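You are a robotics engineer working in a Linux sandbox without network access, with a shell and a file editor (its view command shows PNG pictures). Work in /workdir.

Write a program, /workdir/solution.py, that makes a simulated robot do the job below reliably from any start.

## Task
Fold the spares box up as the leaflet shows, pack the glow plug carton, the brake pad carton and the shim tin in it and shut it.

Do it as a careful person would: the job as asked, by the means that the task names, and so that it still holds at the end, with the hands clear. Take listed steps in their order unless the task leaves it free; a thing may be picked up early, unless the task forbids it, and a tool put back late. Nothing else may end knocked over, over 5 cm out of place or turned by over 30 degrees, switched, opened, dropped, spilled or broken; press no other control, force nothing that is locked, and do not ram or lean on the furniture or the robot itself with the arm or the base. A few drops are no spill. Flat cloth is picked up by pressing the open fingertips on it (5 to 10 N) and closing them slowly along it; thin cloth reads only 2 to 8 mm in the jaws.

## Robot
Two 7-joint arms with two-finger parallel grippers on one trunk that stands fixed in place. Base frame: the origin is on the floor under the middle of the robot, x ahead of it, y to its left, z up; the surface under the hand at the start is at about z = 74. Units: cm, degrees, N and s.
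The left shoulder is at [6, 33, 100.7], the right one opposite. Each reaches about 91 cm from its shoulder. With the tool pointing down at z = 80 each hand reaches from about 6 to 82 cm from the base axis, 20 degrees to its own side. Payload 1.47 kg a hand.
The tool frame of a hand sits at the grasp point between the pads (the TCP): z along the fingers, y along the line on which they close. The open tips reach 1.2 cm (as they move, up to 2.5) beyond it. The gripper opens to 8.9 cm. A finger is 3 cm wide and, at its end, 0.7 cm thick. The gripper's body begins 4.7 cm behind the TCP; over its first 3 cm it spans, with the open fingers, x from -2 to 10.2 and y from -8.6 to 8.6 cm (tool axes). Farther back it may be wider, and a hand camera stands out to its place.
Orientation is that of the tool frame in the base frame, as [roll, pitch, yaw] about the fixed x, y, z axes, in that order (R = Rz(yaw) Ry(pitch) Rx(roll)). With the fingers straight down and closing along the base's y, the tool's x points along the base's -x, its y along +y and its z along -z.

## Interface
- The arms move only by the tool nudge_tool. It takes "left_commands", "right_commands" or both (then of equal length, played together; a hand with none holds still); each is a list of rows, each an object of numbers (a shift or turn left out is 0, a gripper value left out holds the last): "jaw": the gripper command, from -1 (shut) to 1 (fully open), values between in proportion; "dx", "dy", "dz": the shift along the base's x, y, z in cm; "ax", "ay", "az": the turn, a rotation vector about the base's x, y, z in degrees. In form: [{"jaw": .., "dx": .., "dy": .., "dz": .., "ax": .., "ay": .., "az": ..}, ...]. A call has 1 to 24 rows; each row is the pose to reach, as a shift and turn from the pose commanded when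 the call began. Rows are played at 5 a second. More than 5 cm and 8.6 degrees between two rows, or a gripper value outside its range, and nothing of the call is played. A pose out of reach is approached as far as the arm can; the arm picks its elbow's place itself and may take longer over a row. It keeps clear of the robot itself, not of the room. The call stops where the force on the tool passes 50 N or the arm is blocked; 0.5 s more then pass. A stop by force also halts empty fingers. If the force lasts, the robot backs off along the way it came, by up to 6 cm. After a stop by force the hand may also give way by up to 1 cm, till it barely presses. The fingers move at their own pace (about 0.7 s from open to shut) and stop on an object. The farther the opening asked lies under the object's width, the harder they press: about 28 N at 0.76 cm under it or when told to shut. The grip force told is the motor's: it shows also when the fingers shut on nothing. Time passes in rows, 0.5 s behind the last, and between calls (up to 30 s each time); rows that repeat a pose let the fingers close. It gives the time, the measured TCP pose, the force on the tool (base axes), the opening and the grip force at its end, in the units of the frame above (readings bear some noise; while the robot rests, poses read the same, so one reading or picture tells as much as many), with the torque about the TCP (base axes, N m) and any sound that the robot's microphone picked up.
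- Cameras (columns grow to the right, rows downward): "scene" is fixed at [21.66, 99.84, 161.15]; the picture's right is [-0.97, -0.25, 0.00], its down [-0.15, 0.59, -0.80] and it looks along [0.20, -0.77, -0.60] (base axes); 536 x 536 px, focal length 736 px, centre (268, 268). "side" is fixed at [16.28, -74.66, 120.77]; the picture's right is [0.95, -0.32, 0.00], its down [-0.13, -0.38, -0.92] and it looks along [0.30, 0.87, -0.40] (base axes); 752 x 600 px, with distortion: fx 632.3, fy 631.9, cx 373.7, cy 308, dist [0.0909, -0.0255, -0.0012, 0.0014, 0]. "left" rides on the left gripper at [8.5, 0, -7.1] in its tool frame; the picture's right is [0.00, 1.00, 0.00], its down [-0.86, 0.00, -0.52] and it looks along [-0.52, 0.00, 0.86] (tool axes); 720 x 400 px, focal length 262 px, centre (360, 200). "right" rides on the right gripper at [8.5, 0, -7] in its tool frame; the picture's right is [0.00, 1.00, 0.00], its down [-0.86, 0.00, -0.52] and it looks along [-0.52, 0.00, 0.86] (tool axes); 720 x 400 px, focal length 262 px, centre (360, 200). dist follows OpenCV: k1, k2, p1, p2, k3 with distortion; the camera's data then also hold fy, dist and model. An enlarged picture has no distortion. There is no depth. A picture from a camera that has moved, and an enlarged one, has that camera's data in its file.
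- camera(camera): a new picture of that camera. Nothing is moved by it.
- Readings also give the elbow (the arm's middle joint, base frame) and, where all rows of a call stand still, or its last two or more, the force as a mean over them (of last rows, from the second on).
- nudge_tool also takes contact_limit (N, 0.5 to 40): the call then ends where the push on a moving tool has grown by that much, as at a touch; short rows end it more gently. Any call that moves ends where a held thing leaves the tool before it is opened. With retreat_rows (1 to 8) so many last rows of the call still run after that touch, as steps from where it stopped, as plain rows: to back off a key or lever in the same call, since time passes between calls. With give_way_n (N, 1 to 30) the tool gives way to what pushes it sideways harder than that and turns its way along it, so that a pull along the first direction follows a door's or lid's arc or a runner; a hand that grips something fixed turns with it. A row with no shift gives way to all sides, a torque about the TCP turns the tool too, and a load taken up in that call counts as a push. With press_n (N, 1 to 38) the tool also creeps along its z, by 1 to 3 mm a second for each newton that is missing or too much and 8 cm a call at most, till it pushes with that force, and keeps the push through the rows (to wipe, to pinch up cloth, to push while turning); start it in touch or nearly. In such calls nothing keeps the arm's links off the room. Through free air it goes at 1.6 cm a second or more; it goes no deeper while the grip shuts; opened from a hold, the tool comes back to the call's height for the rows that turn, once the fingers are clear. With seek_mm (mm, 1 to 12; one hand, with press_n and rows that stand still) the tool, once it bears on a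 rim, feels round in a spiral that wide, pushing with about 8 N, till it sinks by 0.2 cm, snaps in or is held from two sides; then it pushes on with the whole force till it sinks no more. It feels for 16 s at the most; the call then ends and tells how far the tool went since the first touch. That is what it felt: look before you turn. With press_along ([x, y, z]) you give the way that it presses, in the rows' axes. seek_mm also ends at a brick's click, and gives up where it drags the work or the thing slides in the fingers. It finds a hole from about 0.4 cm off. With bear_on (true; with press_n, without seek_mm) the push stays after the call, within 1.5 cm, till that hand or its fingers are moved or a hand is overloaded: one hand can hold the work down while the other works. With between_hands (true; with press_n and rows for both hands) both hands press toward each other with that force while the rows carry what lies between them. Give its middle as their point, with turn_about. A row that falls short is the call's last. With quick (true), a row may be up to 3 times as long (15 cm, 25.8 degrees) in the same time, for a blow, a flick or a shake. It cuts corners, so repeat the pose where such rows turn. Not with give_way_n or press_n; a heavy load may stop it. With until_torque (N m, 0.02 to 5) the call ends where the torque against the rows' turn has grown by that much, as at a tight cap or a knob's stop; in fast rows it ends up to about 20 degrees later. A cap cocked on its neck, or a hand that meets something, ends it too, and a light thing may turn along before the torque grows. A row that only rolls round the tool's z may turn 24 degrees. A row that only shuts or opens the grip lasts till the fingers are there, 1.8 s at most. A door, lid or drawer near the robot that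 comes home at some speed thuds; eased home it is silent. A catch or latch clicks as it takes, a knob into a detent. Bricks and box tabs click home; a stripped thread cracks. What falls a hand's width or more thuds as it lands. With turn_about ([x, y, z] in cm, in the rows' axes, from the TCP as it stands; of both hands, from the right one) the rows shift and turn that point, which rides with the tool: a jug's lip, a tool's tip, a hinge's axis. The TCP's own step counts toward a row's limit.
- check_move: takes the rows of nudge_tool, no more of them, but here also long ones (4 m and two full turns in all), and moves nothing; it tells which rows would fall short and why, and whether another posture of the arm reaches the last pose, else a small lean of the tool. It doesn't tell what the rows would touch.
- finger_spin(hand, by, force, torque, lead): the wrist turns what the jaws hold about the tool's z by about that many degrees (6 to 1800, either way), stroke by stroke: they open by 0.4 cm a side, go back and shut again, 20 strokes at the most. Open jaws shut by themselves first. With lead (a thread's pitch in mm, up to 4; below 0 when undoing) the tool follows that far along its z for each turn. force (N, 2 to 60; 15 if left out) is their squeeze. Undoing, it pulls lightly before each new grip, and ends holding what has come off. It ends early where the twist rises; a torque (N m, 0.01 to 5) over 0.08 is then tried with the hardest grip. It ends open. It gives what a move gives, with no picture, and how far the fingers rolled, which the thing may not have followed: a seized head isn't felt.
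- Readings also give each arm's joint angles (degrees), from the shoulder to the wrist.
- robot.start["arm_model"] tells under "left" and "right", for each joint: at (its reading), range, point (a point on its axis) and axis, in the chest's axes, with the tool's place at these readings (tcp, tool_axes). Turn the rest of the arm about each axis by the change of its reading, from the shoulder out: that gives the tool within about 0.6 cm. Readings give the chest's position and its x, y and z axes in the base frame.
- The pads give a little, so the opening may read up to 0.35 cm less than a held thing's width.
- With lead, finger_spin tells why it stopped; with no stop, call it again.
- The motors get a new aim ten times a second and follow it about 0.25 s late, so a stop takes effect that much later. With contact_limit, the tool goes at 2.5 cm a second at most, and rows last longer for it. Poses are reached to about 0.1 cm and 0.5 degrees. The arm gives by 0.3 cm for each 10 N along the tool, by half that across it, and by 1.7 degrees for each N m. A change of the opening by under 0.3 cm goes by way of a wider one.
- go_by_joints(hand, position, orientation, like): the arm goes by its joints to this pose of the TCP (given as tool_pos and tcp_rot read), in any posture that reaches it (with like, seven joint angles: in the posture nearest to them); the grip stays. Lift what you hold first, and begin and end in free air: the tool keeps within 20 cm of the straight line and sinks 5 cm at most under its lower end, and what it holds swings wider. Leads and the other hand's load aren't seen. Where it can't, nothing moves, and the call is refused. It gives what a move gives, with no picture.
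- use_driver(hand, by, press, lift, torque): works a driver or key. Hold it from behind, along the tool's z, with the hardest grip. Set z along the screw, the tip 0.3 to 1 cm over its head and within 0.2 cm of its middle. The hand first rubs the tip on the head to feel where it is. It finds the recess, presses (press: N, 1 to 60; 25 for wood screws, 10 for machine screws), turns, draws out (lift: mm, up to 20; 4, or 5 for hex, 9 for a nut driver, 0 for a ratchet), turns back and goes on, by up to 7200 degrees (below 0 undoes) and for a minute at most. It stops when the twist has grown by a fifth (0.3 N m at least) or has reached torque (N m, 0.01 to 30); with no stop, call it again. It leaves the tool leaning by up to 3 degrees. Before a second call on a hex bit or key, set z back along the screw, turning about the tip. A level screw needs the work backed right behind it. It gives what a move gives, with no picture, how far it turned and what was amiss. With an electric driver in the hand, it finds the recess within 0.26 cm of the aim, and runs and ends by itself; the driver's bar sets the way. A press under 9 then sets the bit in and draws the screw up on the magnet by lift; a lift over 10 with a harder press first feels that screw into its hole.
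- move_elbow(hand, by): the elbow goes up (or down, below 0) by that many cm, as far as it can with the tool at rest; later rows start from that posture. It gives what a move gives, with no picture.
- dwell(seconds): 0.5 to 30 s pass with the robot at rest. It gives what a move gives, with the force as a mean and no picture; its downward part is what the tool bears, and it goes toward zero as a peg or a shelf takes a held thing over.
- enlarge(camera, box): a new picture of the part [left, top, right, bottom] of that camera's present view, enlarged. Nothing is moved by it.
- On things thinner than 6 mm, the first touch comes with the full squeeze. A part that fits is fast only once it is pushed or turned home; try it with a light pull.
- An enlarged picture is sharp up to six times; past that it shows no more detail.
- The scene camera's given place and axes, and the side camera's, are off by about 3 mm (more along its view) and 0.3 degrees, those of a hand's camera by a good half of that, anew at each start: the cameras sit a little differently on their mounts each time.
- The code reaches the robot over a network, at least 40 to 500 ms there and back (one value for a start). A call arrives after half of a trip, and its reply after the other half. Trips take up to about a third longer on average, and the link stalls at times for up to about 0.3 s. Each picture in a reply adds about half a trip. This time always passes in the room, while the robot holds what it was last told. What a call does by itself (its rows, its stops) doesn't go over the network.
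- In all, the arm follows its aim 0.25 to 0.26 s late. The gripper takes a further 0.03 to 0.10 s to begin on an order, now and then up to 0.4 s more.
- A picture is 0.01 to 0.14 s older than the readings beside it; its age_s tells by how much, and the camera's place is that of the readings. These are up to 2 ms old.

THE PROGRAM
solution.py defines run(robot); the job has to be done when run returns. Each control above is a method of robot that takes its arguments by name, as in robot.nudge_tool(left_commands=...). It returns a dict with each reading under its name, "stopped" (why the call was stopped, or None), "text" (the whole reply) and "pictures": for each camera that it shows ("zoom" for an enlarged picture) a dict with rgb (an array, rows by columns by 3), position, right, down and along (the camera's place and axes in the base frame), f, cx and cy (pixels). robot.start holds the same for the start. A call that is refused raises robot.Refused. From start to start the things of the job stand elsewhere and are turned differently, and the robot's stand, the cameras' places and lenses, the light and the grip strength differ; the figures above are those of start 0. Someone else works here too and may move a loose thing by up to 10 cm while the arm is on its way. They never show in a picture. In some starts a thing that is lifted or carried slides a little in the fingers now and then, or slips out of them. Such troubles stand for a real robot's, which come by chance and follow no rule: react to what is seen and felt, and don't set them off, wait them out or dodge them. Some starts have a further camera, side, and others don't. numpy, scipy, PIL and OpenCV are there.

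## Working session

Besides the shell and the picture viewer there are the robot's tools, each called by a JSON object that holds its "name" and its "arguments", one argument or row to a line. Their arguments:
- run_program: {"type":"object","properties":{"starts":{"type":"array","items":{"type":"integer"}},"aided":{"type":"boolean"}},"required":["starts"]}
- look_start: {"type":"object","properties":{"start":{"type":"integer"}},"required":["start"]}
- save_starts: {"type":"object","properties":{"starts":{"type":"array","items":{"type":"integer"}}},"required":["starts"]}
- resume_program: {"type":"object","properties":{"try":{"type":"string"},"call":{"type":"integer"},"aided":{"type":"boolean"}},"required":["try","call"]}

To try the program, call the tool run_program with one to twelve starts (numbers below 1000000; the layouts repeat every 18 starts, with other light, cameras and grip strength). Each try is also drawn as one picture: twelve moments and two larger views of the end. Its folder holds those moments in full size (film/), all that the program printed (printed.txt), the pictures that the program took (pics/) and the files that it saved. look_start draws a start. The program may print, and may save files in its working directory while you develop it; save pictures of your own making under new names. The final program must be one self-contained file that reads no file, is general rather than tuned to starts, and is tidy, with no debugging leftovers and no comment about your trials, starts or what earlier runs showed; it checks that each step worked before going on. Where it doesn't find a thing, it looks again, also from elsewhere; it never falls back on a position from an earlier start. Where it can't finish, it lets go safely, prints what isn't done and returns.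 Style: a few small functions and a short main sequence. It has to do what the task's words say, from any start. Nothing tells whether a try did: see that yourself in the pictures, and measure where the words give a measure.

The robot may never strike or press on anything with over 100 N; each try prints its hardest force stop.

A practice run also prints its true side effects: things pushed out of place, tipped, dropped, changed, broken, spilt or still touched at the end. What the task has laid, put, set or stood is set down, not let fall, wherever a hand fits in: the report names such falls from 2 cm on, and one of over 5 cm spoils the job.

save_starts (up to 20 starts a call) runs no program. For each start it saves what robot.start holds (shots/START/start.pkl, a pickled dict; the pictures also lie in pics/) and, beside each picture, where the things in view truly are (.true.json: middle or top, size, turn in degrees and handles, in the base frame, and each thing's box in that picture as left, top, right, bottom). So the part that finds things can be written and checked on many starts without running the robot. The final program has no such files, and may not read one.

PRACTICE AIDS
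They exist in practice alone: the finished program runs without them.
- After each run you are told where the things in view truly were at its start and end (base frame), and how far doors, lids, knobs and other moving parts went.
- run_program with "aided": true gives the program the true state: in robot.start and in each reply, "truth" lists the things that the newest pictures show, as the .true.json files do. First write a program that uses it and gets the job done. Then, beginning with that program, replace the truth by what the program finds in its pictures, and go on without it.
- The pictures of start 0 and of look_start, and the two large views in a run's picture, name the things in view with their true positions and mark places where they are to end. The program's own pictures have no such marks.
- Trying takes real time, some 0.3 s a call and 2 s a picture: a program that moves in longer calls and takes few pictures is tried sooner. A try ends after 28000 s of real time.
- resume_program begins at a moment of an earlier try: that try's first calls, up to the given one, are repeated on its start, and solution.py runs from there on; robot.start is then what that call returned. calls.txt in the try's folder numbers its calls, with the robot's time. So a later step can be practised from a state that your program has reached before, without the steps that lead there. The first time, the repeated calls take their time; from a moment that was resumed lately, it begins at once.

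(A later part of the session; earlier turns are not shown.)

```bash
cd /workdir; cat src/6_lid.py src/8_main.py; cat dev.py build.sh brief.sh lg.sh
```

```text
# ---------------------------------------------------------------- the back wall and the lid

LID_FOLDS = every({"back": range(0, 91, 15), "lid": range(0, 91, 10)})
TAB_FOLDS = [every({tab: range(0, 91, 15)}) for tab in ("left wing", "right wing", "flap")]
HANDY = {"x": (38, 43), "y": (-6, 9), "turn": (-3, 3)}


def lid_axes(back, lid):
    """The middle of the lid's crease, the way along the lid, and the way out of its inner face."""
    e = back + lid
    return np.array([7.15 + 4.3 * cos(back), 0, 0.15 + 4.3 * sin(back)]), np.array([cos(e), 0, sin(e)]), np.array([-sin(e), 0, cos(e)])


def pinch_front_wall(arms, h, pose):
    if arms.move(h, pose, contact_limit=8, step=0.5) or not 0.7 < arms.jaw(h, 0) < 1.3:
        raise Failed("the front wall is not in the jaws")


def raise_back(arms, box):
    """Lift the tray by its front wall, put a finger under the lid, set the tray down and fold the back wall up."""
    h = min(HANDS, key=lambda k: stretch(k, box.at((16, SIDE[k] * 9, 4), 0, (0, SIDE[k] * 50))))
    s, grip = SIDE[h], OTHER[h]
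    if box.state["back"] > 30:
        return

    def pinch(w, gap):
        return box.at((-6.8, -s * 3.3, w), -s * 90, (0, -s * 31), gap)

    def under(v, w=3.6):
        return box.at((16, s * v, w), s * 90, (0, s * 50))

    def behind(back, lid, along, v, yaw, lean):
        crease, a, n = lid_axes(back, lid)
        return box.at(crease + a * along - n * 1.45 + (0, s * v, 0), s * yaw, (lean[0], s * lean[1]))

    for _ in range(3):
        arms.travel({grip: pinch(8, 3), h: under(18, 8)}, over=11)
        if box.look() < 0.8:
            break
    pinch_front_wall(arms, grip, pinch(2, 3))
    if arms.move(grip, pinch(8.5, 0), step=1.5, carrying=True):
        raise Failed("the tray slipped from the jaws")
    arms.move(h, under(16), under(9.3), step=2)
    arms.move(grip, pinch(2, 0), contact_limit=10, step=0.5)
    way = [behind(35, 0, 6, 9.3, 90, (0, 50)), behind(60, 0, 6, 9.3, 90, (0, 50)), behind(86, 0, 6.5, 9.3, 135, (5, 48)),
           behind(90, 20, 7.5, 7, 180, (10, 45)), behind(90, 42, 8, 5.5, 180, (15, 42))]
    arms.move(h, *way, step=0.8)
    arms.wait(6)
    arms.move(h, *way[3:1:-1], behind(45, 12, 6, 9.3, 90, (0, 50)), behind(35, 12, 6, 16, 90, (0, 50)), step=1.5)
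    arms.move(h, box.at((6, s * 24, 16), s * 90, (0, s * 31)))
    arms.jaw(grip, 3)
    arms.move(grip, pinch(8, 3))
    box.state.update(back=44, lid=25)
    box.survey(LID_FOLDS)
    if box.state["back"] < 30:
        raise Failed("the back wall is not up")


def bring_round(arms, box):
    """Slide the box by its front wall to where both hands can work on the lid."""
    here, h = box.state, box.front_hand()
    there = {k: np.clip(here[k], *limits) for k, limits in HANDY.items()}
    if np.hypot(there["x"] - here["x"], there["y"] - here["y"]) < 1.5 and abs(there["turn"] - here["turn"]) < 4:
        return
    arms.travel({h: box.at((-6.8, 0, 7), SIDE[h] * 90, gap=3), OTHER[h]: park(box, OTHER[h])}, over=22)
    pinch_front_wall(arms, h, box.at((-6.8, 0, 2.5), SIDE[h] * 90, gap=3))
    way = []
    for share in np.linspace(0, 1, 7):
        box.state = {**here, **{k: here[k] + share * (there[k] - here[k]) for k in there}}
        way.append(box.at((-6.8, 0, 2.5), SIDE[h] * 90))
    arms.move(h, *way, step=1)
    arms.jaw(h, 3)
    arms.lift_off(h, 5)
    box.survey(LID_FOLDS)


def crease_wings(arms, box):
    """Pinch both wings and bend each in. They spring half way back, and will later press on the side walls."""
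    crease, a, n = lid_axes(box.state["back"], box.state["lid"])

    def at(h, angle, gap, off=0):
        side = np.array([0, SIDE[h], 0])
        out = side * cos(angle) + n * sin(angle)
        rise = a * cos(35) + out * sin(35)
        return box.aimed(crease + side * 7.2 + a * 8 + out * 2.2 + rise * off, rise, -out, gap, SIDE[h] * (90 + angle))

    arms.travel({h: at(h, box.state[h + " wing"], 5, 7) for h in HANDS}, over=22)
    arms.play({h: [at(h, box.state[h + " wing"], 5), at(h, box.state[h + " wing"], 5)] for h in HANDS}, step=2)
    arms.play({h: [at(h, box.state[h + " wing"], 0)] for h in HANDS})
    if all(0.12 < arms.width(h) < 0.7 for h in HANDS):
        for h in HANDS:
            arms.move(h, *[at(h, t, 0) for t in (*np.linspace(box.state[h + " wing"], 100, 14), 100, 100, *np.linspace(100, 55, 7))])
            box.state[h + " wing"] = 55
    for off in (0, 7):
        arms.play({h: [at(h, box.state[h + " wing"], 2, off)] for h in HANDS})


def lower_lid(arms, box):
    """Take the lid's edges in the open jaws from both sides, squeeze the wings and lead them in between the side walls."""
    def both(*stages, **options):
        def at(h, back, lid, v, along, tilt=35, off=0):
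            crease, a, n = lid_axes(back, lid)
            side, camera, top = np.array([0, SIDE[h], 0]), np.array([cos(tilt), 0, -sin(tilt)]), np.array([sin(tilt), 0, cos(tilt)])
            upper = crease + a * along - n * (0.15 + 1.55 * abs(camera @ n) + off) + side * (v - 2.12)
            return box.aimed(upper - 1.06 * (top - side), top + side, camera, 3, SIDE[h] * 180)

        arms.play({h: [at(h, *stage) for stage in stages] for h in HANDS}, **options)

    rest = box.state["back"], box.state["lid"]
    tilt = np.clip(90 - sum(rest), 10, 30)
    arms.travel({h: box.at((12, SIDE[h] * 17, 14), SIDE[h] * 180, (0, SIDE[h] * 40), 3) for h in HANDS}, over=18)
    both((*rest, 15, 11, tilt, 2), (*rest, 8.6, 11, tilt, 2))
    both(*[stage for stage in ((62, 28, 8.6, 10.5, 25), (78, 32, 8.6, 9.7)) if sum(stage[:2]) > sum(rest)], (86, 36, 8.5, 9), step=0.7)
    box.state = fit([box.view(h) for h in HANDS], {**box.state, "back": 87, "lid": 32},
                    {"x": 1, "y": 1, "turn": 2, "back": 2, "lid": 3}, (1.5, 0.8, 0.3))
    both((86, 36, 8.5, 9), (86, 36, 6.8, 9), (91, 45, 6.8, 9), (91, 55, 6.8, 9), *[(91, 64, 6.8, 9)] * 2, (91, 64, 8, 9), step=0.5)
    both((91, 64, 11, 9, 35, 4), step=1)
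    box.state.update({"back": 90, "lid": 61, "left wing": 88, "right wing": 88})


def flap_point(slope, flap, r):
    """The point of the flap's outer face `r` from its crease, with the lid `slope` degrees ajar."""
    b = flap - slope
    return np.array([7.15 - 13.35 * cos(slope) - r * cos(b) - 0.15 * sin(b), 0, 4.45 + 13.35 * sin(slope) - r * sin(b) + 0.15 * cos(b)])


@contextlib.contextmanager
def backed(arms, box, h, pose):
    """Bring one hand to this pose, and push the box half a centimetre toward it with the other, which stays behind it meanwhile."""
    backer = OTHER[h]

    def behind(u, w):
        return box.at((u, SIDE[backer] * 0.6, w), SIDE[backer] * 90, (0, SIDE[backer] * 20))

    arms.travel({backer: behind(10.5, 9), h: pose}, over=19)
    arms.move(backer, behind(10, 2.2), step=1.5)
    arms.move(backer, behind(8.1, 2.2), step=0.3)
    box.state.update(zip("xy", box.point((-0.5, 0, 0))))
    yield
    arms.move(backer, behind(10, 2.2), behind(10, 9))


def crease_flap(arms, box, h, slope):
    """Push on the flap's cut edge and turn it down."""
    def on_edge(sunk, flap, lean, push):
        return box.at(flap_point(slope - sunk, flap, 3.55) + (push, 0, 0), SIDE[h] * 90, (lean, 0), off=(0.65, 0, 0.9))

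    with backed(arms, box, h, on_edge(0, 0, 15, -3)):
        arms.move(h, on_edge(0, 0, 15, -1), on_edge(0, 0, 15, 1), contact_limit=3, step=0.25)
        push = np.clip((arms.pose[h] - on_edge(0, 0, 15, 0))[:3] @ box.way((1, 0, 0)) + 0.4, 0.4, 1)
        arms.move(h, *[on_edge(*stage, push) for stage in ((0, 0, 15), (1, 12, 15), (2, 25, 15), (2, 45, 10), (2, 70, 0), (2, 90, -5))],
                  step=0.3)
        arms.move(h, shifted(arms.pose[h], box.way((-3, 0, 0.5))), shifted(arms.pose[h], box.way((-6, 0, 3))), step=1)


def tuck_flap(arms, box, h, slope):
    """Hold the flap bent with one pad, lead it in behind the front wall, and push the lid after it with the other pad."""
    def round_corner(slope, flap, r, gap, off=0):
        return box.at(flap_point(slope, flap, r), SIDE[h] * 90, (-40, 0), gap, (-gap / 2, 0, -off))

    def on_lid(slope, lean):
        return box.at((7.15 - 11.1 * cos(slope), 0, 4.58 + 11.1 * sin(slope)), SIDE[h] * 90, (-lean, 0), 2.7, (1.35, 0, 0))

    high = max(slope - 1, 23)
    with backed(arms, box, h, round_corner(slope, 40, 2.3, 4.7, 3)):
        arms.move(h, *[round_corner(*stage, 2.3, 4.7) for stage in ((slope, 40), (slope, 60), (high, 85), (high, 112))], step=0.5)
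        arms.move(h, *[round_corner(high - 1, 112, 2.3, gap) for gap in (4, 3.3, 2.7, 2.7)], step=0.5)
        arms.move(h, round_corner(21, 120, 2.2, 2.7), round_corner(17, 120, 2.1, 2.7), round_corner(11.5, 118, 2.1, 2.7),
                  on_lid(11, 38), on_lid(8.5, 28), on_lid(5.5, 18), on_lid(3.5, 11), contact_limit=14, step=0.3)
        arms.lift_off(h, 5)


def press_lid(arms, box, h):
    """Press the lid flush, with a fingertip that also covers the front wall. Gives the height at which it stopped."""
    s = SIDE[h]
    arms.travel({h: box.at((-5.8, 0, 7), s * 180), OTHER[h]: box.lookout(OTHER[h], 4, 14, 30)}, over=11)
    arms.move(h, box.at((-5.8, 0, 3.8), s * 180), contact_limit=20, step=0.3)
    height = arms.tip_height(h)
    arms.lift_off(h)
    return height


def shut(arms, box):
    """Do what the lid, its wings and its flap still need, till it is seen to stay shut."""
    pressed = False
    for _ in range(10):
        slope, wing = 180 - box.state["back"] - box.state["lid"], min(box.state[h + " wing"] for h in HANDS)
        if slope > 45 and wing < 35:
            crease_wings(arms, box)
        elif slope > 45:
            lower_lid(arms, box)
        elif wing < 70 or slope < 12 and box.state["flap"] < 35:
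            raise Failed("a wing or the flap is outside")
        elif slope > 12:
            (crease_flap if box.state["flap"] < 25 else tuck_flap)(arms, box, box.front_hand(), slope)
        elif not pressed:
            pressed = press_lid(arms, box, box.front_hand()) < 5
        else:
            return
        box.survey(LID_FOLDS, *TAB_FOLDS)
    raise Failed("the lid does not stay shut")


# ---------------------------------------------------------------- the job
# Each step comes with the creases to look at anew if it has to be taken up again.

STEPS = (
    ("find the blank", find_blank, None),
    ("fold the tray", fold_tray, (FRONT_FOLDS, *SIDE_FOLDS.values(), FRONT_FOLDS)),
    ("raise the back wall", raise_back, (LID_FOLDS,)),
    ("pack the spares", pack, (LID_FOLDS,)),
    ("bring the box round", bring_round, (LID_FOLDS,)),
    ("shut the lid", shut, (LID_FOLDS, *TAB_FOLDS)),
)


def attempt(arms, box, step, folds):
    """Take a step; after a mishap let go, look at the box and go on from what is seen. True if the step is done."""
    for again in range(4):
        try:
            if again:
                box.holder = None
                arms.let_go()
                if folds:
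                    arms.rest()
                    box.survey(*folds)
            step(arms, box)
            return True
        except (Failed, arms.robot.Refused) as mishap:
            print("Mishap:", mishap)
    return False


def stand_back(arms, box):
    arms.let_go()
    arms.travel({h: park(box, h) for h in HANDS}, over=24)


def run(robot):
    arms = Arms(robot)
    box = Box(arms)
    undone = list(itertools.dropwhile(lambda step: attempt(arms, box, *step[1:]), STEPS))
    attempt(arms, box, stand_back, None)
    print("Not done: " + ", ".join(name for name, _, _ in undone) if undone else "The box is packed and shut.")

# ======== development wrapper ========
import sys, pickle, time, traceback
np.set_printoptions(precision=2, suppress=True, linewidth=200)
SHORT={'left side':'LS','right side':'RS','left front ear':'LF','right front ear':'RF','left back ear':'LB','right back ear':'RB','front wall':'FW','wall top':'WT','inner wall':'IW','back wall':'BW','lid':'LID','left lid wing':'LW','right lid wing':'RW','lid flap':'FL'}
MINE={'left side':'LS','right side':'RS','left front ear':'LF','right front ear':'RF','left back ear':'LB','right back ear':'RB','front':'FW','top':'WT','inner':'IW','back':'BW','lid':'LID','left wing':'LW','right wing':'RW','flap':'FL'}
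class DEV: T={}; last={}; box=None; n=0; looks=0; log=open('log.txt','w'); lastbox=None; pics=[]; t=0
def L(*a,show=False):
    print(*a,file=DEV.log,flush=True)
    if show: print(*a)
def where():
    f=sys._getframe(2); names=[]
    while f:
        if f.f_code.co_name not in ('play','move','nudge','jaw','press','lift_off','travel','call','wait','both','_call','_play','<lambda>','<listcomp>','attempt','_look','survey'): names.append(f'{f.f_code.co_name}:{f.f_lineno}')
        f=f.f_back
    return names[0]
def truth_note(r):
    for t in r.get('truth',[]): DEV.T[t['name']]=t
    now={v:DEV.T['spares box '+k]['now'] for k,v in SHORT.items() if 'spares box '+k in DEV.T}
    ch={k:v for k,v in now.items() if abs(v-DEV.last.get(k,0))>1.4}; DEV.last.update(ch)
    s=' '.join(f'{k}={v:.0f}' for k,v in ch.items())
    b=DEV.T.get('spares box')
    if b:
        k=(b['centre'][0],b['centre'][1],b['yaw']+90,b['tilt'])
        if DEV.lastbox is None or np.abs(np.subtract(k,DEV.lastbox)*[1,1,.15,.15]).max()>0.19: s+=f' box{k}'; DEV.lastbox=k
    return s
class Spy:
    def __init__(s,robot): s.r=robot; s.start=robot.start; s.Refused=robot.Refused; truth_note(robot.start)
    def __getattr__(s,name):
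        def f(**k):
            DEV.n+=1; r=getattr(s.r,name)(**k); DEV.t=r.get('time_s',DEV.t)
            if name=='camera':
                for t in r.get('truth',[]): DEV.T[t['name']]=t
            return r
        return f
_play=Arms.play
def play_(s,ways,step=4.0,*a,**k):
    gap=99; far=0
    for row in s.rows(ways,step):
        P={**s.pose,**dict(zip(ways,row))}
        gap=min(gap,room_between(*map(balls,P.values()))); far=max(far,*[stretch(h,P[h]) for h in ways])
    DEV.warn=(f' GAP{gap:.1f}' if gap<0.5 else '')+(f' FAR{far:.0f}' if far>69 else '')
    return _play(s,ways,step,*a,**k)
Arms.play=play_
_call=Arms.call
def call_(s,name,**k):
    w=where() if False else None
    _call(s,name,**k); r=s.reading; B=DEV.box; out=[]
    f=sys._getframe(1)
    while f.f_code.co_name in ('play','play_','move','nudge','jaw','press','lift_off','travel','wait','both','survey'): f=f.f_back
    for h in HANDS:
        F=B.local(s.force(h)+B.point((0,0,0)))
        if h+'_commands' in k or (np.linalg.norm(F)>2.5 and F[2]<25):
            p,R=s.measured(h); t=B.local(p+R[:,2]*tip_length(s.width(h)))
            out.append(f'{h[0]}({t[0]:.1f},{t[1]:.1f},{t[2]:.1f})'+(f'F({F[0]:.0f},{F[1]:.0f},{F[2]:.0f})' if np.linalg.norm(F)>2 else '')+(f'w{s.width(h):.2f}' if abs(s.width(h)-s.pose[h][6])>0.15 else ''))
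        elif F[2]>=25 and (np.linalg.norm(F)>38 or getattr(DEV,'hold',0)): out.append(f'H({F[0]:.0f},{F[1]:.0f},{F[2]:.0f})')
    extra=[l[:150] for l in r['text'].split('\n') if 'heard' in l or 'short by' in l or 'blocked' in l]
    st=r['stopped'] or ''
    for h in HANDS:
        q=r[h+'_joint angles']
        if h+'_commands' in k and (abs(q[0])>140 or q[1]<0): extra.append(f'{h[0]}j({q[0]:.0f},{q[1]:.0f})')
    if 'short by' in r['text'] or name=='go_by_joints': extra.append(str([np.round(r[h+'_joint angles']).astype(int).tolist() for h in HANDS]))
    L(DEV.n,f'{f.f_code.co_name}',*out,truth_note(r),getattr(DEV,'warn',''),('STOP:'+st[11:75]) if st else '',*extra); DEV.warn=''
Arms.call=call_
_view=Box.view
def view_(s,camera,picture=None):
    picture=picture or s.arms.robot.camera(camera=camera)['pictures'][camera]
    v=_view(s,camera,picture); v.rec=(camera,picture,[x for h in HANDS if h!=camera for x in s.arms.spheres(h)]); DEV.pics.append(v.rec); return v
Box.view=view_
def compare(s,names):
    b=DEV.T.get('spares box'); S=s.state
    now={v:DEV.T['spares box '+k]['now'] for k,v in SHORT.items() if 'spares box '+k in DEV.T}
    e=f"err({S['x']-b['centre'][0]:.2f},{S['y']-b['centre'][1]:.2f},{S['turn']-b['yaw']-90:.1f})" if b else f"at({S['x']:.1f},{S['y']:.1f},{S['turn']:.0f})"
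    return e+' '+' '.join(f"{MINE[k]}={S[k]:.0f}"+(f"/{now[MINE[k]]:.0f}" if MINE[k] in now else '') for k in names)
_look=Box.look
def look_(s,cameras=HANDS,*folds):
    before=dict(s.state); DEV.pics=[]; t0=time.process_time(); DEV.looks+=1
    try: return _look(s,cameras,*folds)
    finally:
        pickle.dump(dict(pics=DEV.pics,before=before,after=s.state,folds=folds,fix=s.fix,grey=s.grey,truth=dict(DEV.T)),open(f'look{DEV.looks:02d}.pkl','wb'))
        L(DEV.n,f'LOOK{DEV.looks}',compare(s,[k for c in folds for k in c[0]]),'agree',[round(float(agreement([v],s.state)),2) for v in s.views],f'{time.process_time()-t0:.1f}s')
Box.look=look_
_init=Box.__init__
def init_(s,arms): _init(s,arms); DEV.box=s
Box.__init__=init_
def spy(name,after):
    g=globals()[name]
    def f(*a,**k):
        r=g(*a,**k); after(r,*a); return r
    globals()[name]=f
def item_err(name,p):
    t=DEV.T.get(name)
    return f"{name[:4]}"+(f" err({p[0]-t['centre'][0]:.2f},{p[1]-t['centre'][1]:.2f},{nearest(p[2]-t['yaw'],0,180):.0f})" if t else f'{p}')
spy('find_blank',lambda r,a,b:L(DEV.n,'BLANK',compare(b,[]),f"z{b.state['z']:.2f}",b.fix['left'],b.fix['right']))
spy('roomier_shift',lambda r,b:L('  shift',r))
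spy('track_spares',lambda r,b:L('  spares',*[item_err(n,p) for n,p in b.spares.items()]))
spy('spot_spare',lambda r,V,n,p,w:w<20 and (L('  spot',r is not None and item_err(n,r)),pickle.dump(dict(pics=[v.rec for v in V],fix=DEV.box.fix,grey=DEV.box.grey,name=n,near=p,truth=dict(DEV.T)),open(f'spot{DEV.n:03d}.pkl','wb'))))
spy('plan_grasp',lambda r,*a:L('  plan',r))
def mark(name):
    g=globals()[name]
    def f(*a,**k):
        pickle.dump(dict(state=DEV.box.state,fix=DEV.box.fix,grey=DEV.box.grey,spares=DEV.box.spares,pose=DEV.box.arms.pose,unsure=DEV.box.arms.unsure,holder=DEV.box.holder,locked=DEV.box.locked),open(f'mark{DEV.n:03d}_{name}.pkl','wb'))
        L(f'== {name} {[x for x in a if isinstance(x,(str,int,float))]} call {DEV.n} t={DEV.t}'); return g(*a,**k)
    globals()[name]=f
for _n in ('hold_down','raise_side','fold_ears','lock_front','raise_back','pack','pack_spare','bring_round','crease_wings','lower_lid','crease_flap','tuck_flap','press_lid'): mark(_n)
STEPS=tuple((n,globals()[f.__name__],x) for n,f,x in STEPS)
_print=print
def print(*a,**k):
    _print(*a,**k)
    if not k and a and str(a[0]).startswith(('Mishap','Not done','The box')): _print(DEV.n,'!!',*a,file=DEV.log,flush=True)
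def restore(robot,d,pose=True):
    arms=Arms(robot); box=Box(arms); box.state=d['state']; box.fix={k:np.array(v) for k,v in d['fix'].items()}
    box.grey={k:np.array(v,np.float32) for k,v in d['grey'].items()}; box.spares={k:np.array(v) for k,v in d['spares'].items()}
    if pose: arms.pose={k:np.array(v) for k,v in d['pose'].items()}; arms.unsure=set(d['unsure'])
    else:
        for h in HANDS: arms.pose[h][3]=nearest(arms.pose[h][3],135*SIDE[h]+box.state['turn'])
    box.holder=d['holder']; box.locked=d['locked']; return arms,box
_run=run
def run(robot):
    t0=time.time()
    try: (globals().get('experiment') or _run)(Spy(robot))
    except Exception: L(traceback.format_exc()[-700:],show=True)
    L(f'END real {time.time()-t0:.0f}s',' '.join(f'{k}={v:.0f}' for k,v in DEV.last.items()),show=True)
#!/bin/bash
cd /workdir; cat src/*.py > solution.py
[ "$1" = dev ] && cat dev.py >> solution.py
[ -n "$2" ] && cat $2 >> solution.py
python3 -m py_compile solution.py
#!/bin/bash
# brief.sh RUNPREFIX : one-screen digest per start
for d in runs/$1*; do echo "#### $d"; grep -E "^==|!!|passed its limit|blocked|short by|Error|END" $d/log.txt | sed -E 's/^== ([a-z_]+) \[(.*)\] call ([0-9]+).*/\1@\3/' | cut -c1-170 | awk '/@[0-9]+$/{printf "%s ",$0; n=1; next}{if(n)print ""; n=0; print}END{print ""}'; done
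#!/bin/bash
# lg.sh run from to : compact log lines between call numbers
awk -v a=$2 -v b=$3 '/^[0-9]+ /{n=$1} n>=a&&n<=b' runs/$1/log.txt | sed -E 's/STOP:row ([0-9]+) \([a-z]+ hand\): the (force|held)[^:]*( heard.*)?$/S:\2\3/; s/ +/ /g; s/[lr]j\([-0-9,]*\)//g; s/np.float64//g' | cut -c1-${4:-140}
```

```bash
cd /workdir; cat src/2_vision.py src/7_pack.py
```

```text
# ---------------------------------------------------------------- seeing

class View:
    """One picture with its camera.

    `fix` (shift, turn) corrects how the camera sits on its mount, `grey` is the hue that it gives the card,
    and `spheres` cover what of the robot may hide the table.
    """

    def __init__(self, picture, fix, grey, spheres=()):
        self.rgb = cv2.GaussianBlur(picture["rgb"].astype(np.float32), (0, 0), 0.7)
        self.eye = np.array(picture["position"], float)
        self.axes = np.array([picture[k] for k in ("right", "down", "along")], float)
        self.f, self.centre = picture["f"], np.array([picture["cx"], picture["cy"]]) - 0.5
        self.fix, self.grey = fix, grey
        self.hue = np.log((self.rgb[..., ::2] + 6) / (self.rgb[..., 1:2] + 6))
        self.tint = self.hue[..., 1] - self.hue[..., 0]
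        self.lit = np.clip((self.rgb.max(2) / np.percentile(self.rgb.max(2), 85) - 0.33) / 0.05, -1, 1)
        fingers = (self.lit < 0) & (np.arange(len(self.lit))[:, None] > 0.55 * len(self.lit))
        hidden = cv2.dilate(cv2.morphologyEx(fingers.astype(np.uint8), cv2.MORPH_OPEN, np.ones((9, 9))), np.ones((9, 9)))
        for *middle, radius in spheres:
            shell = np.array(middle) + radius * unit(np.array(list(itertools.product((-1.0, -0.4, 0.4, 1.0), repeat=3))))
            shell = shell[(shell - self.eye) @ self.axes[2] > 1]
            if len(shell) > 2:
                cv2.fillConvexPoly(hidden, cv2.convexHull(self.project(shell).astype(np.int32)), 1)
        self.clear = 1 - hidden.astype(np.float32)
        self.tell_card()

    def tell_card(self):
        """Set `white` (zero on wood, the card's brightness on card) and `card` (-1 wood or dark, 1 card, 0 hidden)."""
        level = float(self.grey[1] - self.grey[0])
        self.white = self.rgb[..., 2] - float(np.exp(level - 0.4)) * self.rgb[..., 0]
        self.card = np.clip((self.tint - level + 0.2) / 0.1, -1, self.lit) * self.clear

    def learn_grey(self, state):
        inside = (self.shape(panel_frames(state)) > 0) & (self.clear * self.lit > 0)
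        if inside.sum() > 500:
            self.grey[:] = np.median(self.hue[inside & (self.tint >= np.percentile(self.tint[inside], 25))], axis=0)
        self.tell_card()

    def project(self, points):
        p = (points - self.eye) @ (spin(self.fix[3:]) @ self.axes).T + self.fix[:3]
        return self.centre + self.f * p[..., :2] / np.maximum(p[..., 2:], 0.5)

    def on_level(self, pixels, z):
        """Where the rays through these pixels meet the level z."""
        axes = spin(self.fix[3:]) @ self.axes
        eye = self.eye - self.fix[:3] @ axes
        ray = np.c_[(pixels - self.centre) / self.f, np.ones(len(pixels))] @ axes
        return eye + ray * (z - eye[2]) / np.minimum(ray[:, 2:], -1e-3)

    def fill(self, polygons):
        mask = np.zeros(self.tint.shape, np.uint8)
        for polygon in polygons:
            cv2.fillPoly(mask, [np.round(self.project(polygon) * 16).astype(np.int32)], 1, shift=4)
        return mask

    def shape(self, frames):
        """The pixels that the box covers."""
        faces = [(outline + 0.15 * np.sign((self.eye - R @ outline[0] - t) @ R[:, 2]) * UP) @ R.T + t
                 for (_, _, outline), R, t in zip(PANELS.values(), *frames)]
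        return cv2.morphologyEx(self.fill(faces), cv2.MORPH_CLOSE, np.ones((5, 5)))

    def rim(self, frames):
        """The edge samples on the box's outline in this picture: numbers, pixels and outward normals."""
        point, out = edge_points(frames, self.eye, slice(None))
        pixel = self.project(point)
        along = unit(self.project(point + 0.1 * np.cross(out, frames[0][EDGE_PANEL][:, :, 2])) - pixel)
        normal = along[:, ::-1] * [1, -1]
        normal *= np.sign(((self.project(point + 0.1 * out) - pixel) * normal).sum(1, keepdims=True))
        gap = np.maximum(0.45 * self.f / np.linalg.norm(point - self.eye, axis=1, keepdims=True), 4)
        shape = self.shape(frames).astype(np.float32)
        cover = pick(shape, pixel[:, None] + normal[:, None] * np.stack([gap * 0 - 3, gap * 0 + 2, gap], 1))
        which = np.flatnonzero((cover[:, 0] > 0.9) & (cover[:, 1:].max(1) < 0.1))
        return which, pixel[which], normal[which]


def pick(image, pixels):
    """Image values at a two-dimensional array of pixel places; zero outside the image."""
    if pixels.size == 0:
        return np.zeros(pixels.shape[:2], np.float32)
    return cv2.remap(image, pixels.astype(np.float32), None, cv2.INTER_LINEAR)


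def find_edges(view, frames, reach):
    """Match the box's outline to card edges up to `reach` cm off it. Also gives the samples that are in sight."""
    which, pixel, normal = view.rim(frames)
    span = int(max(3, reach * view.f / np.linalg.norm(frames[1][0] - view.eye)))
    line = pixel[:, None] + normal[:, None] * np.arange(-span - 3, span + 4)[None, :, None]
    white, card, clear = (pick(image, line) for image in (view.white, view.card, view.clear))
    step = white[:, 2:-4] - white[:, 4:-2]
    good = (card[:, :-6] > 0) & (white[:, 6:] < 0.45 * white[:, :-6]) & (np.minimum(clear[:, :-6], clear[:, 6:]) > 0.9)
    best = np.argmax(step * good * (1 - 0.5 * np.abs(np.linspace(-1, 1, 2 * span + 1))), axis=1)
    rows = np.arange(len(which))
    near = np.clip(best[:, None] + np.arange(-2, 3), 0, 2 * span)
    weight = np.maximum(step[rows[:, None], near], 1e-3) ** 2
    edge = pixel + normal * ((near * weight).sum(1) / weight.sum(1) - span)[:, None]
    found = good[rows, best]
    return which[found], edge[found], normal[found], which[clear[:, span:span + 7].min(1) > 0.9]


def fit(views, state, free, reaches=(1.2, 0.6, 0.3), fixes=()):
    """Fit the values in `free` (name: how unsure it is), and the cameras' `fixes`, to the outlines in the views."""
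    start = np.array([state[k] for k in free] + [0.0] * 6 * len(fixes))
    spread = np.array([*free.values()] + [0.2] * 6 * len(fixes))
    x = np.concatenate([start[:len(free)], *fixes])

    def frames_at(x):
        for fix, value in zip(fixes, x[len(free):].reshape(-1, 6)):
            fix[:] = value
        return panel_frames({**state, **dict(zip(free, x))})

    def residuals(x):
        frames = frames_at(x)
        misses = np.concatenate([((v.project(edge_points(frames, v.eye, which)[0]) - edge) * normal).sum(1)
                                 for v, (which, edge, normal, _) in zip(views, matches)])
        return np.r_[np.sign(misses) * np.sqrt(np.log1p((misses / soft) ** 2)) * soft, (x - start) / spread]

    for reach in reaches:
        frames, soft = frames_at(x), 4 * reach
        matches = [find_edges(view, frames, reach) for view in views]
        x = least_squares(residuals, x, x_scale=spread, max_nfev=12).x
    frames_at(x)
    return {**state, **dict(zip(free, x))}


def agreement(views, state, panels=PANELS):
    """The share of these panels' outline that lies on card edges, of what is in sight."""
    frames, wanted = panel_frames(state), np.isin(list(PANELS), list(panels))[EDGE_PANEL]
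    matches = [find_edges(view, frames, 0.25) for view in views]
    return sum(wanted[m[0]].sum() for m in matches) / max(sum(wanted[m[3]].sum() for m in matches), 12)


def search_place(views, state, shift, turn):
    """The best match of the box's outline within `shift` cm and `turn` degrees, on a coarse grid."""
    frames, middle = panel_frames(state), np.array([state["x"], state["y"], 0])
    steps = np.arange(-shift, shift + 0.1, 1.25)
    shifts = np.array([(dx, dy, 0) for dx in steps for dy in steps], np.float32)
    turns = np.arange(-turn, turn + 0.1, 3.0)
    score = np.zeros((len(turns), len(shifts)))
    for view in views:
        centred = copy.copy(view)
        centred.centre = 2 * view.centre - view.project(frames[1][0])
        point, out = edge_points(frames, view.eye, centred.rim(frames)[0][::3])
        for k, angle in enumerate(turns):
            inner, outer = (view.project((point + way * out - middle) @ spin(UP * angle).T + middle + shifts[:, None])
                            for way in (-0.9, 0.9))
            contrast = np.clip(pick(view.tint, inner) - pick(view.tint, outer), -0.3, 0.3)
            score[k] += (contrast * pick(view.clear, inner) * pick(view.clear, outer)).sum(1)
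    k, i = np.unravel_index(score.argmax(), score.shape)
    return {**state, "x": state["x"] + shifts[i, 0], "y": state["y"] + shifts[i, 1], "turn": state["turn"] + turns[k]}


def every(angles):
    """All combinations of these creases' angles."""
    return [dict(zip(angles, choice)) for choice in itertools.product(*angles.values())]


def search_folds(views, state, choices):
    """Of these choices of fold angles, the one that covers most card and least wood."""
    def score(trial):
        frames = panel_frames(trial)
        return sum((view.card * view.shape(frames)).sum() * ((view.eye[2] - TABLE) / view.f) ** 2 for view in views)

    return max(({**state, **choice} for choice in choices), key=score)


# ---------------------------------------------------------------- the spares
# A spare's place is (x, y, turn of its long side).

SPARES = {"glow plug carton": (5.2, 3.2), "brake pad carton": (5.6, 3.6), "shim tin": (4.1, 4.1)}
HUES = {"glow plug carton": (0, 22, 0.12), "brake pad carton": (-150, 28, 0.09), "shim tin": (137, 28, 0.2)}
SLOTS = {"glow plug carton": ((-1.5, -4), (-2.4, -3.3)), "brake pad carton": ((-1.3, 4), (-2.3, 3.3)), "shim tin": ((3.2, 0),)}
HEIGHT = 1.8
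OVER_WALL = 5.25


def painted(view, name):
    """The pixels that have this spare's colour."""
    hue, spread, least = HUES[name]
    colour = view.hue - view.grey
    strength = colour @ np.array([cos(hue), sin(hue)], np.float32)
    return ((strength > least) & (strength > cos(spread) * np.linalg.norm(colour, axis=2)) & (view.rgb.max(2) > 35)).astype(np.uint8)


def footprint(name, place):
    """Points round the foot of a spare."""
    if name == "shim tin":
        outline = [(cos(a), sin(a), 0) for a in range(0, 360, 20)]
    else:
        outline = [(x, y, 0) for x in (-1, -0.5, 0, 0.5, 1) for y in (-1, 0, 1) if 1 in (abs(x), abs(y))]
    return np.multiply(outline, (*SPARES[name], 0)) / 2 @ spin(UP * place[2]).T + (place[0], place[1], TABLE)


def room_at(points, spares):
    """How near these points come to these spares, seen from above; below zero if they lie over one."""
    room = 99
    for name, place in spares.items():
        off = abs((np.atleast_2d(points)[:, :2] - place[:2]) @ spin(UP * place[2])[:2, :2])
        corner = SPARES[name][0] / 2 if name == "shim tin" else 0
        off += corner - np.divide(SPARES[name], 2)
        room = min(room, (np.linalg.norm(np.maximum(off, 0), axis=1) + np.minimum(off.max(1), 0)).min() - corner)
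    return room


def patches(view, name):
    """The rough places of the patches that have this spare's colour and size."""
    mask = cv2.morphologyEx(painted(view, name), cv2.MORPH_OPEN, np.ones((2, 2)))
    size = int(1.3 * view.f / (view.eye[2] - TABLE))
    for contour in cv2.findContours(cv2.morphologyEx(mask, cv2.MORPH_CLOSE, np.ones((size, size))), cv2.RETR_EXTERNAL,
                                    cv2.CHAIN_APPROX_NONE)[0]:
        flat = view.on_level(contour[:, 0], TABLE + 1.3)[:, :2].astype(np.float32)
        middle, sides, turn = cv2.minAreaRect(flat)
        if 4.5 < cv2.contourArea(cv2.convexHull(flat)) < 45 and 1.5 < min(sides) and max(sides) < 9.5:
            yield np.array([*middle, turn if sides[0] > sides[1] else turn + 90])


def fit_spare(view, name, place):
    """Fit the spare's shape to what differs from the ground around it. Also gives the share of it that is in sight."""
    def shape(place, grow=0):
        foot = footprint(name, place)
        foot += grow * unit(foot - foot.mean(0))
        hull = cv2.convexHull(view.project(np.r_[foot, foot + HEIGHT * UP]).astype(np.float32))
        mask = cv2.fillConvexPoly(np.zeros(view.tint.shape, np.uint8), np.round(hull * 16).astype(np.int32), 1, cv2.LINE_8, 4)
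        return mask > 0, cv2.contourArea(hull)

    def climb(place):
        for size in (0.6, 0.3, 0.15, 0.07):
            steps = np.r_[np.zeros((1, 3)), np.diag([size, size, 20 * size]), -np.diag([size, size, 20 * size])]
            for _ in range(3):
                place = max(place + steps, key=cover)
        return place

    def cover(place):
        return score[shape(place)[0]].sum()

    ring = shape(place, 2.5)[0] & ~shape(place, 1)[0] & (view.clear > 0)
    ground = np.median(view.hue[ring], axis=0) if ring.any() else view.grey
    score = np.clip(np.linalg.norm(view.hue - ground, axis=2) / 0.06 - 2, -1, 0.5) * view.clear * (view.lit > 0)
    for other in SPARES:
        score[painted(view, other) > 0] = 1 if other == name else -1
    place = max((climb(place + (0, 0, turn)) for turn in ((0,) if name == "shim tin" else (0, 60, 120))), key=cover)
    mask, area = shape(place)
    return place, (score[mask] > 0).sum() / area


def spot_spare(views, name, near, within):
    """The spare's place, from the view that shows it best; None if none shows it within that distance of `near`."""
    seen = [(np.hypot(*(place - near)[:2]), place, view) for view in views for place in patches(view, name)]
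    nearest_off = min((off for off, _, _ in seen), default=99)
    fits = [(*fit_spare(view, name, place), view) for off, place, view in seen if off < min(within, nearest_off + 4)]
    best = max(fits, key=lambda f: min(f[1], 0.85) - np.linalg.norm(f[2].eye - (*f[0][:2], TABLE)) / 200, default=(None, 0))
    return best[0] if best[1] > 0.3 else None


def track_spares(box):
    """Note where the box's last pictures show the spares."""
    for name in SPARES:
        place = spot_spare(box.views, name, box.point((0, 0, 0)), 42)
        if place is not None:
            box.spares[name] = place


def search_spare(arms, box, name):
    """Look for a spare with the scene camera, and from above the table all round the box."""
    for u, v in itertools.product((0, -14, 14), (-20, 20)):
        h = "left" if v > 0 else "right"
        arms.travel({h: box.lookout(h, u, abs(v), 36, 180 if u > 0 else 90), OTHER[h]: park(box, OTHER[h])}, over=24)
        place = spot_spare([box.view(h), box.view("scene")], name, box.point((0, 0, 0)), 42)
        if place is not None:
            box.spares[name] = place
            return
    raise Failed(f"the {name} was not found")


# ---------------------------------------------------------------- packing

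def packed(box, place):
    u, v, _ = box.local(np.array([*place[:2], TABLE]))
    return abs(u) < 5.5 and abs(v) < 6.3


def park(box, h):
    y = SIDE[h] * max(40, SIDE[h] * box.state["y"] + 28)
    return np.array([35, y, TABLE + 28, 135 * SIDE[h], 0, 0, OPEN])


def grasp_pose(place, height, yaw, gap, lean):
    """The hand `height` above where its shut fingers just clear the table at this place, leaning about their line of closing."""
    tilt = spin(UP * yaw) @ (0, lean, 0)
    tip = np.array([*place[:2], TABLE + height + 1.55 * abs(sin(lean))])
    return np.array([*(tip + spin(tilt) @ UP * 2.65), yaw, *tilt[:2], gap])


def crowding(box, h, poses):
    """A cost for how near these hand poses come to the box, the other spares and the end of the arm's reach."""
    card = np.pad(card_points(box.state), ((0, 0), (0, 1)))
    hand = np.concatenate([balls(pose) for pose in poses])
    low = hand[hand[:, 2] - hand[:, 3] < TABLE + HEIGHT + 0.6]
    room = min(room_between(hand, card), room_at(low, box.spares) - 0.7 if len(low) else 9)
    return 9 * max(0.8 - room, 0) + 3 * max(max(stretch(h, pose) for pose in poses) - 67, 0)


def plan_grasp(box, h, name, place):
    """The way to take a spare with most room and least lean: across which of its sides, the yaw and the lean."""
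    def cost(plan):
        k, yaw, lean = plan
        poses = [grasp_pose(place, height, yaw, SPARES[name][k] + 2.2, lean) for height in (0, 4, 8, 12)]
        return crowding(box, h, poses) + abs(lean) / 5 + k + abs(yaw - 110 * SIDE[h]) / 100

    turns = [(0, a) for a in range(0, 180, 15)] if name == "shim tin" else [(0, place[2] + 90), (1, place[2])]
    yaws = [(k, nearest(yaw + flip, 150 * SIDE[h])) for k, yaw in turns for flip in (0, 180)]
    return min(((k, yaw, lean) for k, yaw in yaws if 20 < SIDE[h] * yaw < 270 for lean in range(-24, 25, 8)), key=cost)


def plan_carry(box, h, name, k, lean):
    """The poses that take a held spare over the wall to a free place in the tray, and the one that sets it down there."""
    start, width, turn = box.arms.pose[h], SPARES[name][k], box.state["turn"]

    def over(u, v, height, gap=width):
        return grasp_pose(box.point((u, v, 0)), height, turn + 90 * SIDE[h], gap, lean)

    def slot_cost(slot):
        foot = footprint(name, (*box.point((*slot, 0))[:2], turn + 90 * k))
        room = min(room_at(foot, box.spares), *(6.3 - abs(box.local(foot)[:, :2]).max(0)))
        fingers = crowding(box, h, [over(*slot, 1.5, width + 0.9)])
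        return 20 * max(0.3 - room, 0) + fingers / 3 + np.hypot(*np.subtract(slot, SLOTS[name][k]))

    def way_cost(way):
        poses = [pose for a, b in zip(way, way[1:]) for pose in np.linspace(a, b, 7)]
        return crowding(box, h, poses) + np.linalg.norm(np.diff(np.array(way)[:, :3], axis=0), axis=1).sum() / 20

    u, v = min([SLOTS[name][k], *itertools.product(np.arange(-3.5, 4.6), np.arange(-4.5, 4.6))], key=slot_cost)
    lifted = shifted(start, UP * OVER_WALL, width)
    u0, v0, _ = box.local(start[:3])
    ways = [[lifted, over(u, v, OVER_WALL)]]
    for out in (0, 4, 8):
        aside = np.sign(v0) * out
        ways.append([lifted, shifted(lifted, box.way((0, aside, 0))), shifted(lifted, box.way((min(u, u0) - u0, aside, 0))),
                     over(u, v, OVER_WALL)])
    return [shifted(pose, gap=0) for pose in (*min(ways, key=way_cost), over(u, v, -0.4))]


def pack_spare(arms, box, name):
    """Take one spare from the table and set it down in the tray. Its place is unknown till it is seen again."""
    place = box.spares.pop(name)
    h = "left" if box.local(np.array([*place[:2], TABLE]))[1] > 0 else "right"
    arms.travel({OTHER[h]: park(box, OTHER[h])}, over=24)
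    for _ in range(4):
        k, yaw, lean = plan_grasp(box, h, name, place)
        width, before = SPARES[name][k], place
        arms.travel({h: grasp_pose(place, 5.5, yaw, width + 2.2, lean)}, over=24)
        place = spot_spare([box.view(h)], name, before, 14)
        if place is None or packed(box, place):
            return
        if np.hypot(*(place - before)[:2]) < 1.5:
            break
    yaw = yaw if name == "shim tin" else nearest(place[2] + 90 - 90 * k, yaw, 180)
    arms.move(h, grasp_pose(place, 2, yaw, width + 2.2, lean))
    if not arms.move(h, grasp_pose(place, 0, yaw, width + 2.2, lean), contact_limit=6, step=0.5):
        if abs(arms.jaw(h, 0) - width) < 0.5:
            *way, down = plan_carry(box, h, name, k, lean)
            if not arms.move(h, *way, step=2.5, carrying=True) and arms.width(h) > width - 1:
                arms.move(h, down, contact_limit=4, step=0.5, carrying=True)
        arms.jaw(h, min(arms.width(h) + 0.9, OPEN))
    arms.lift_off(h, 8)


def pack(arms, box):
    """Pack one spare after the other, till all three have been seen in the tray."""
    for _ in range(10):
        track_spares(box)
        todo = [name for name in SPARES if name not in box.spares or not packed(box, box.spares[name])]
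        if not todo:
            return
        if todo[0] not in box.spares:
            search_spare(arms, box, todo[0])
        if not packed(box, box.spares[todo[0]]):
            pack_spare(arms, box, todo[0])
        box.survey(LID_FOLDS)
    raise Failed("not all is packed")
```

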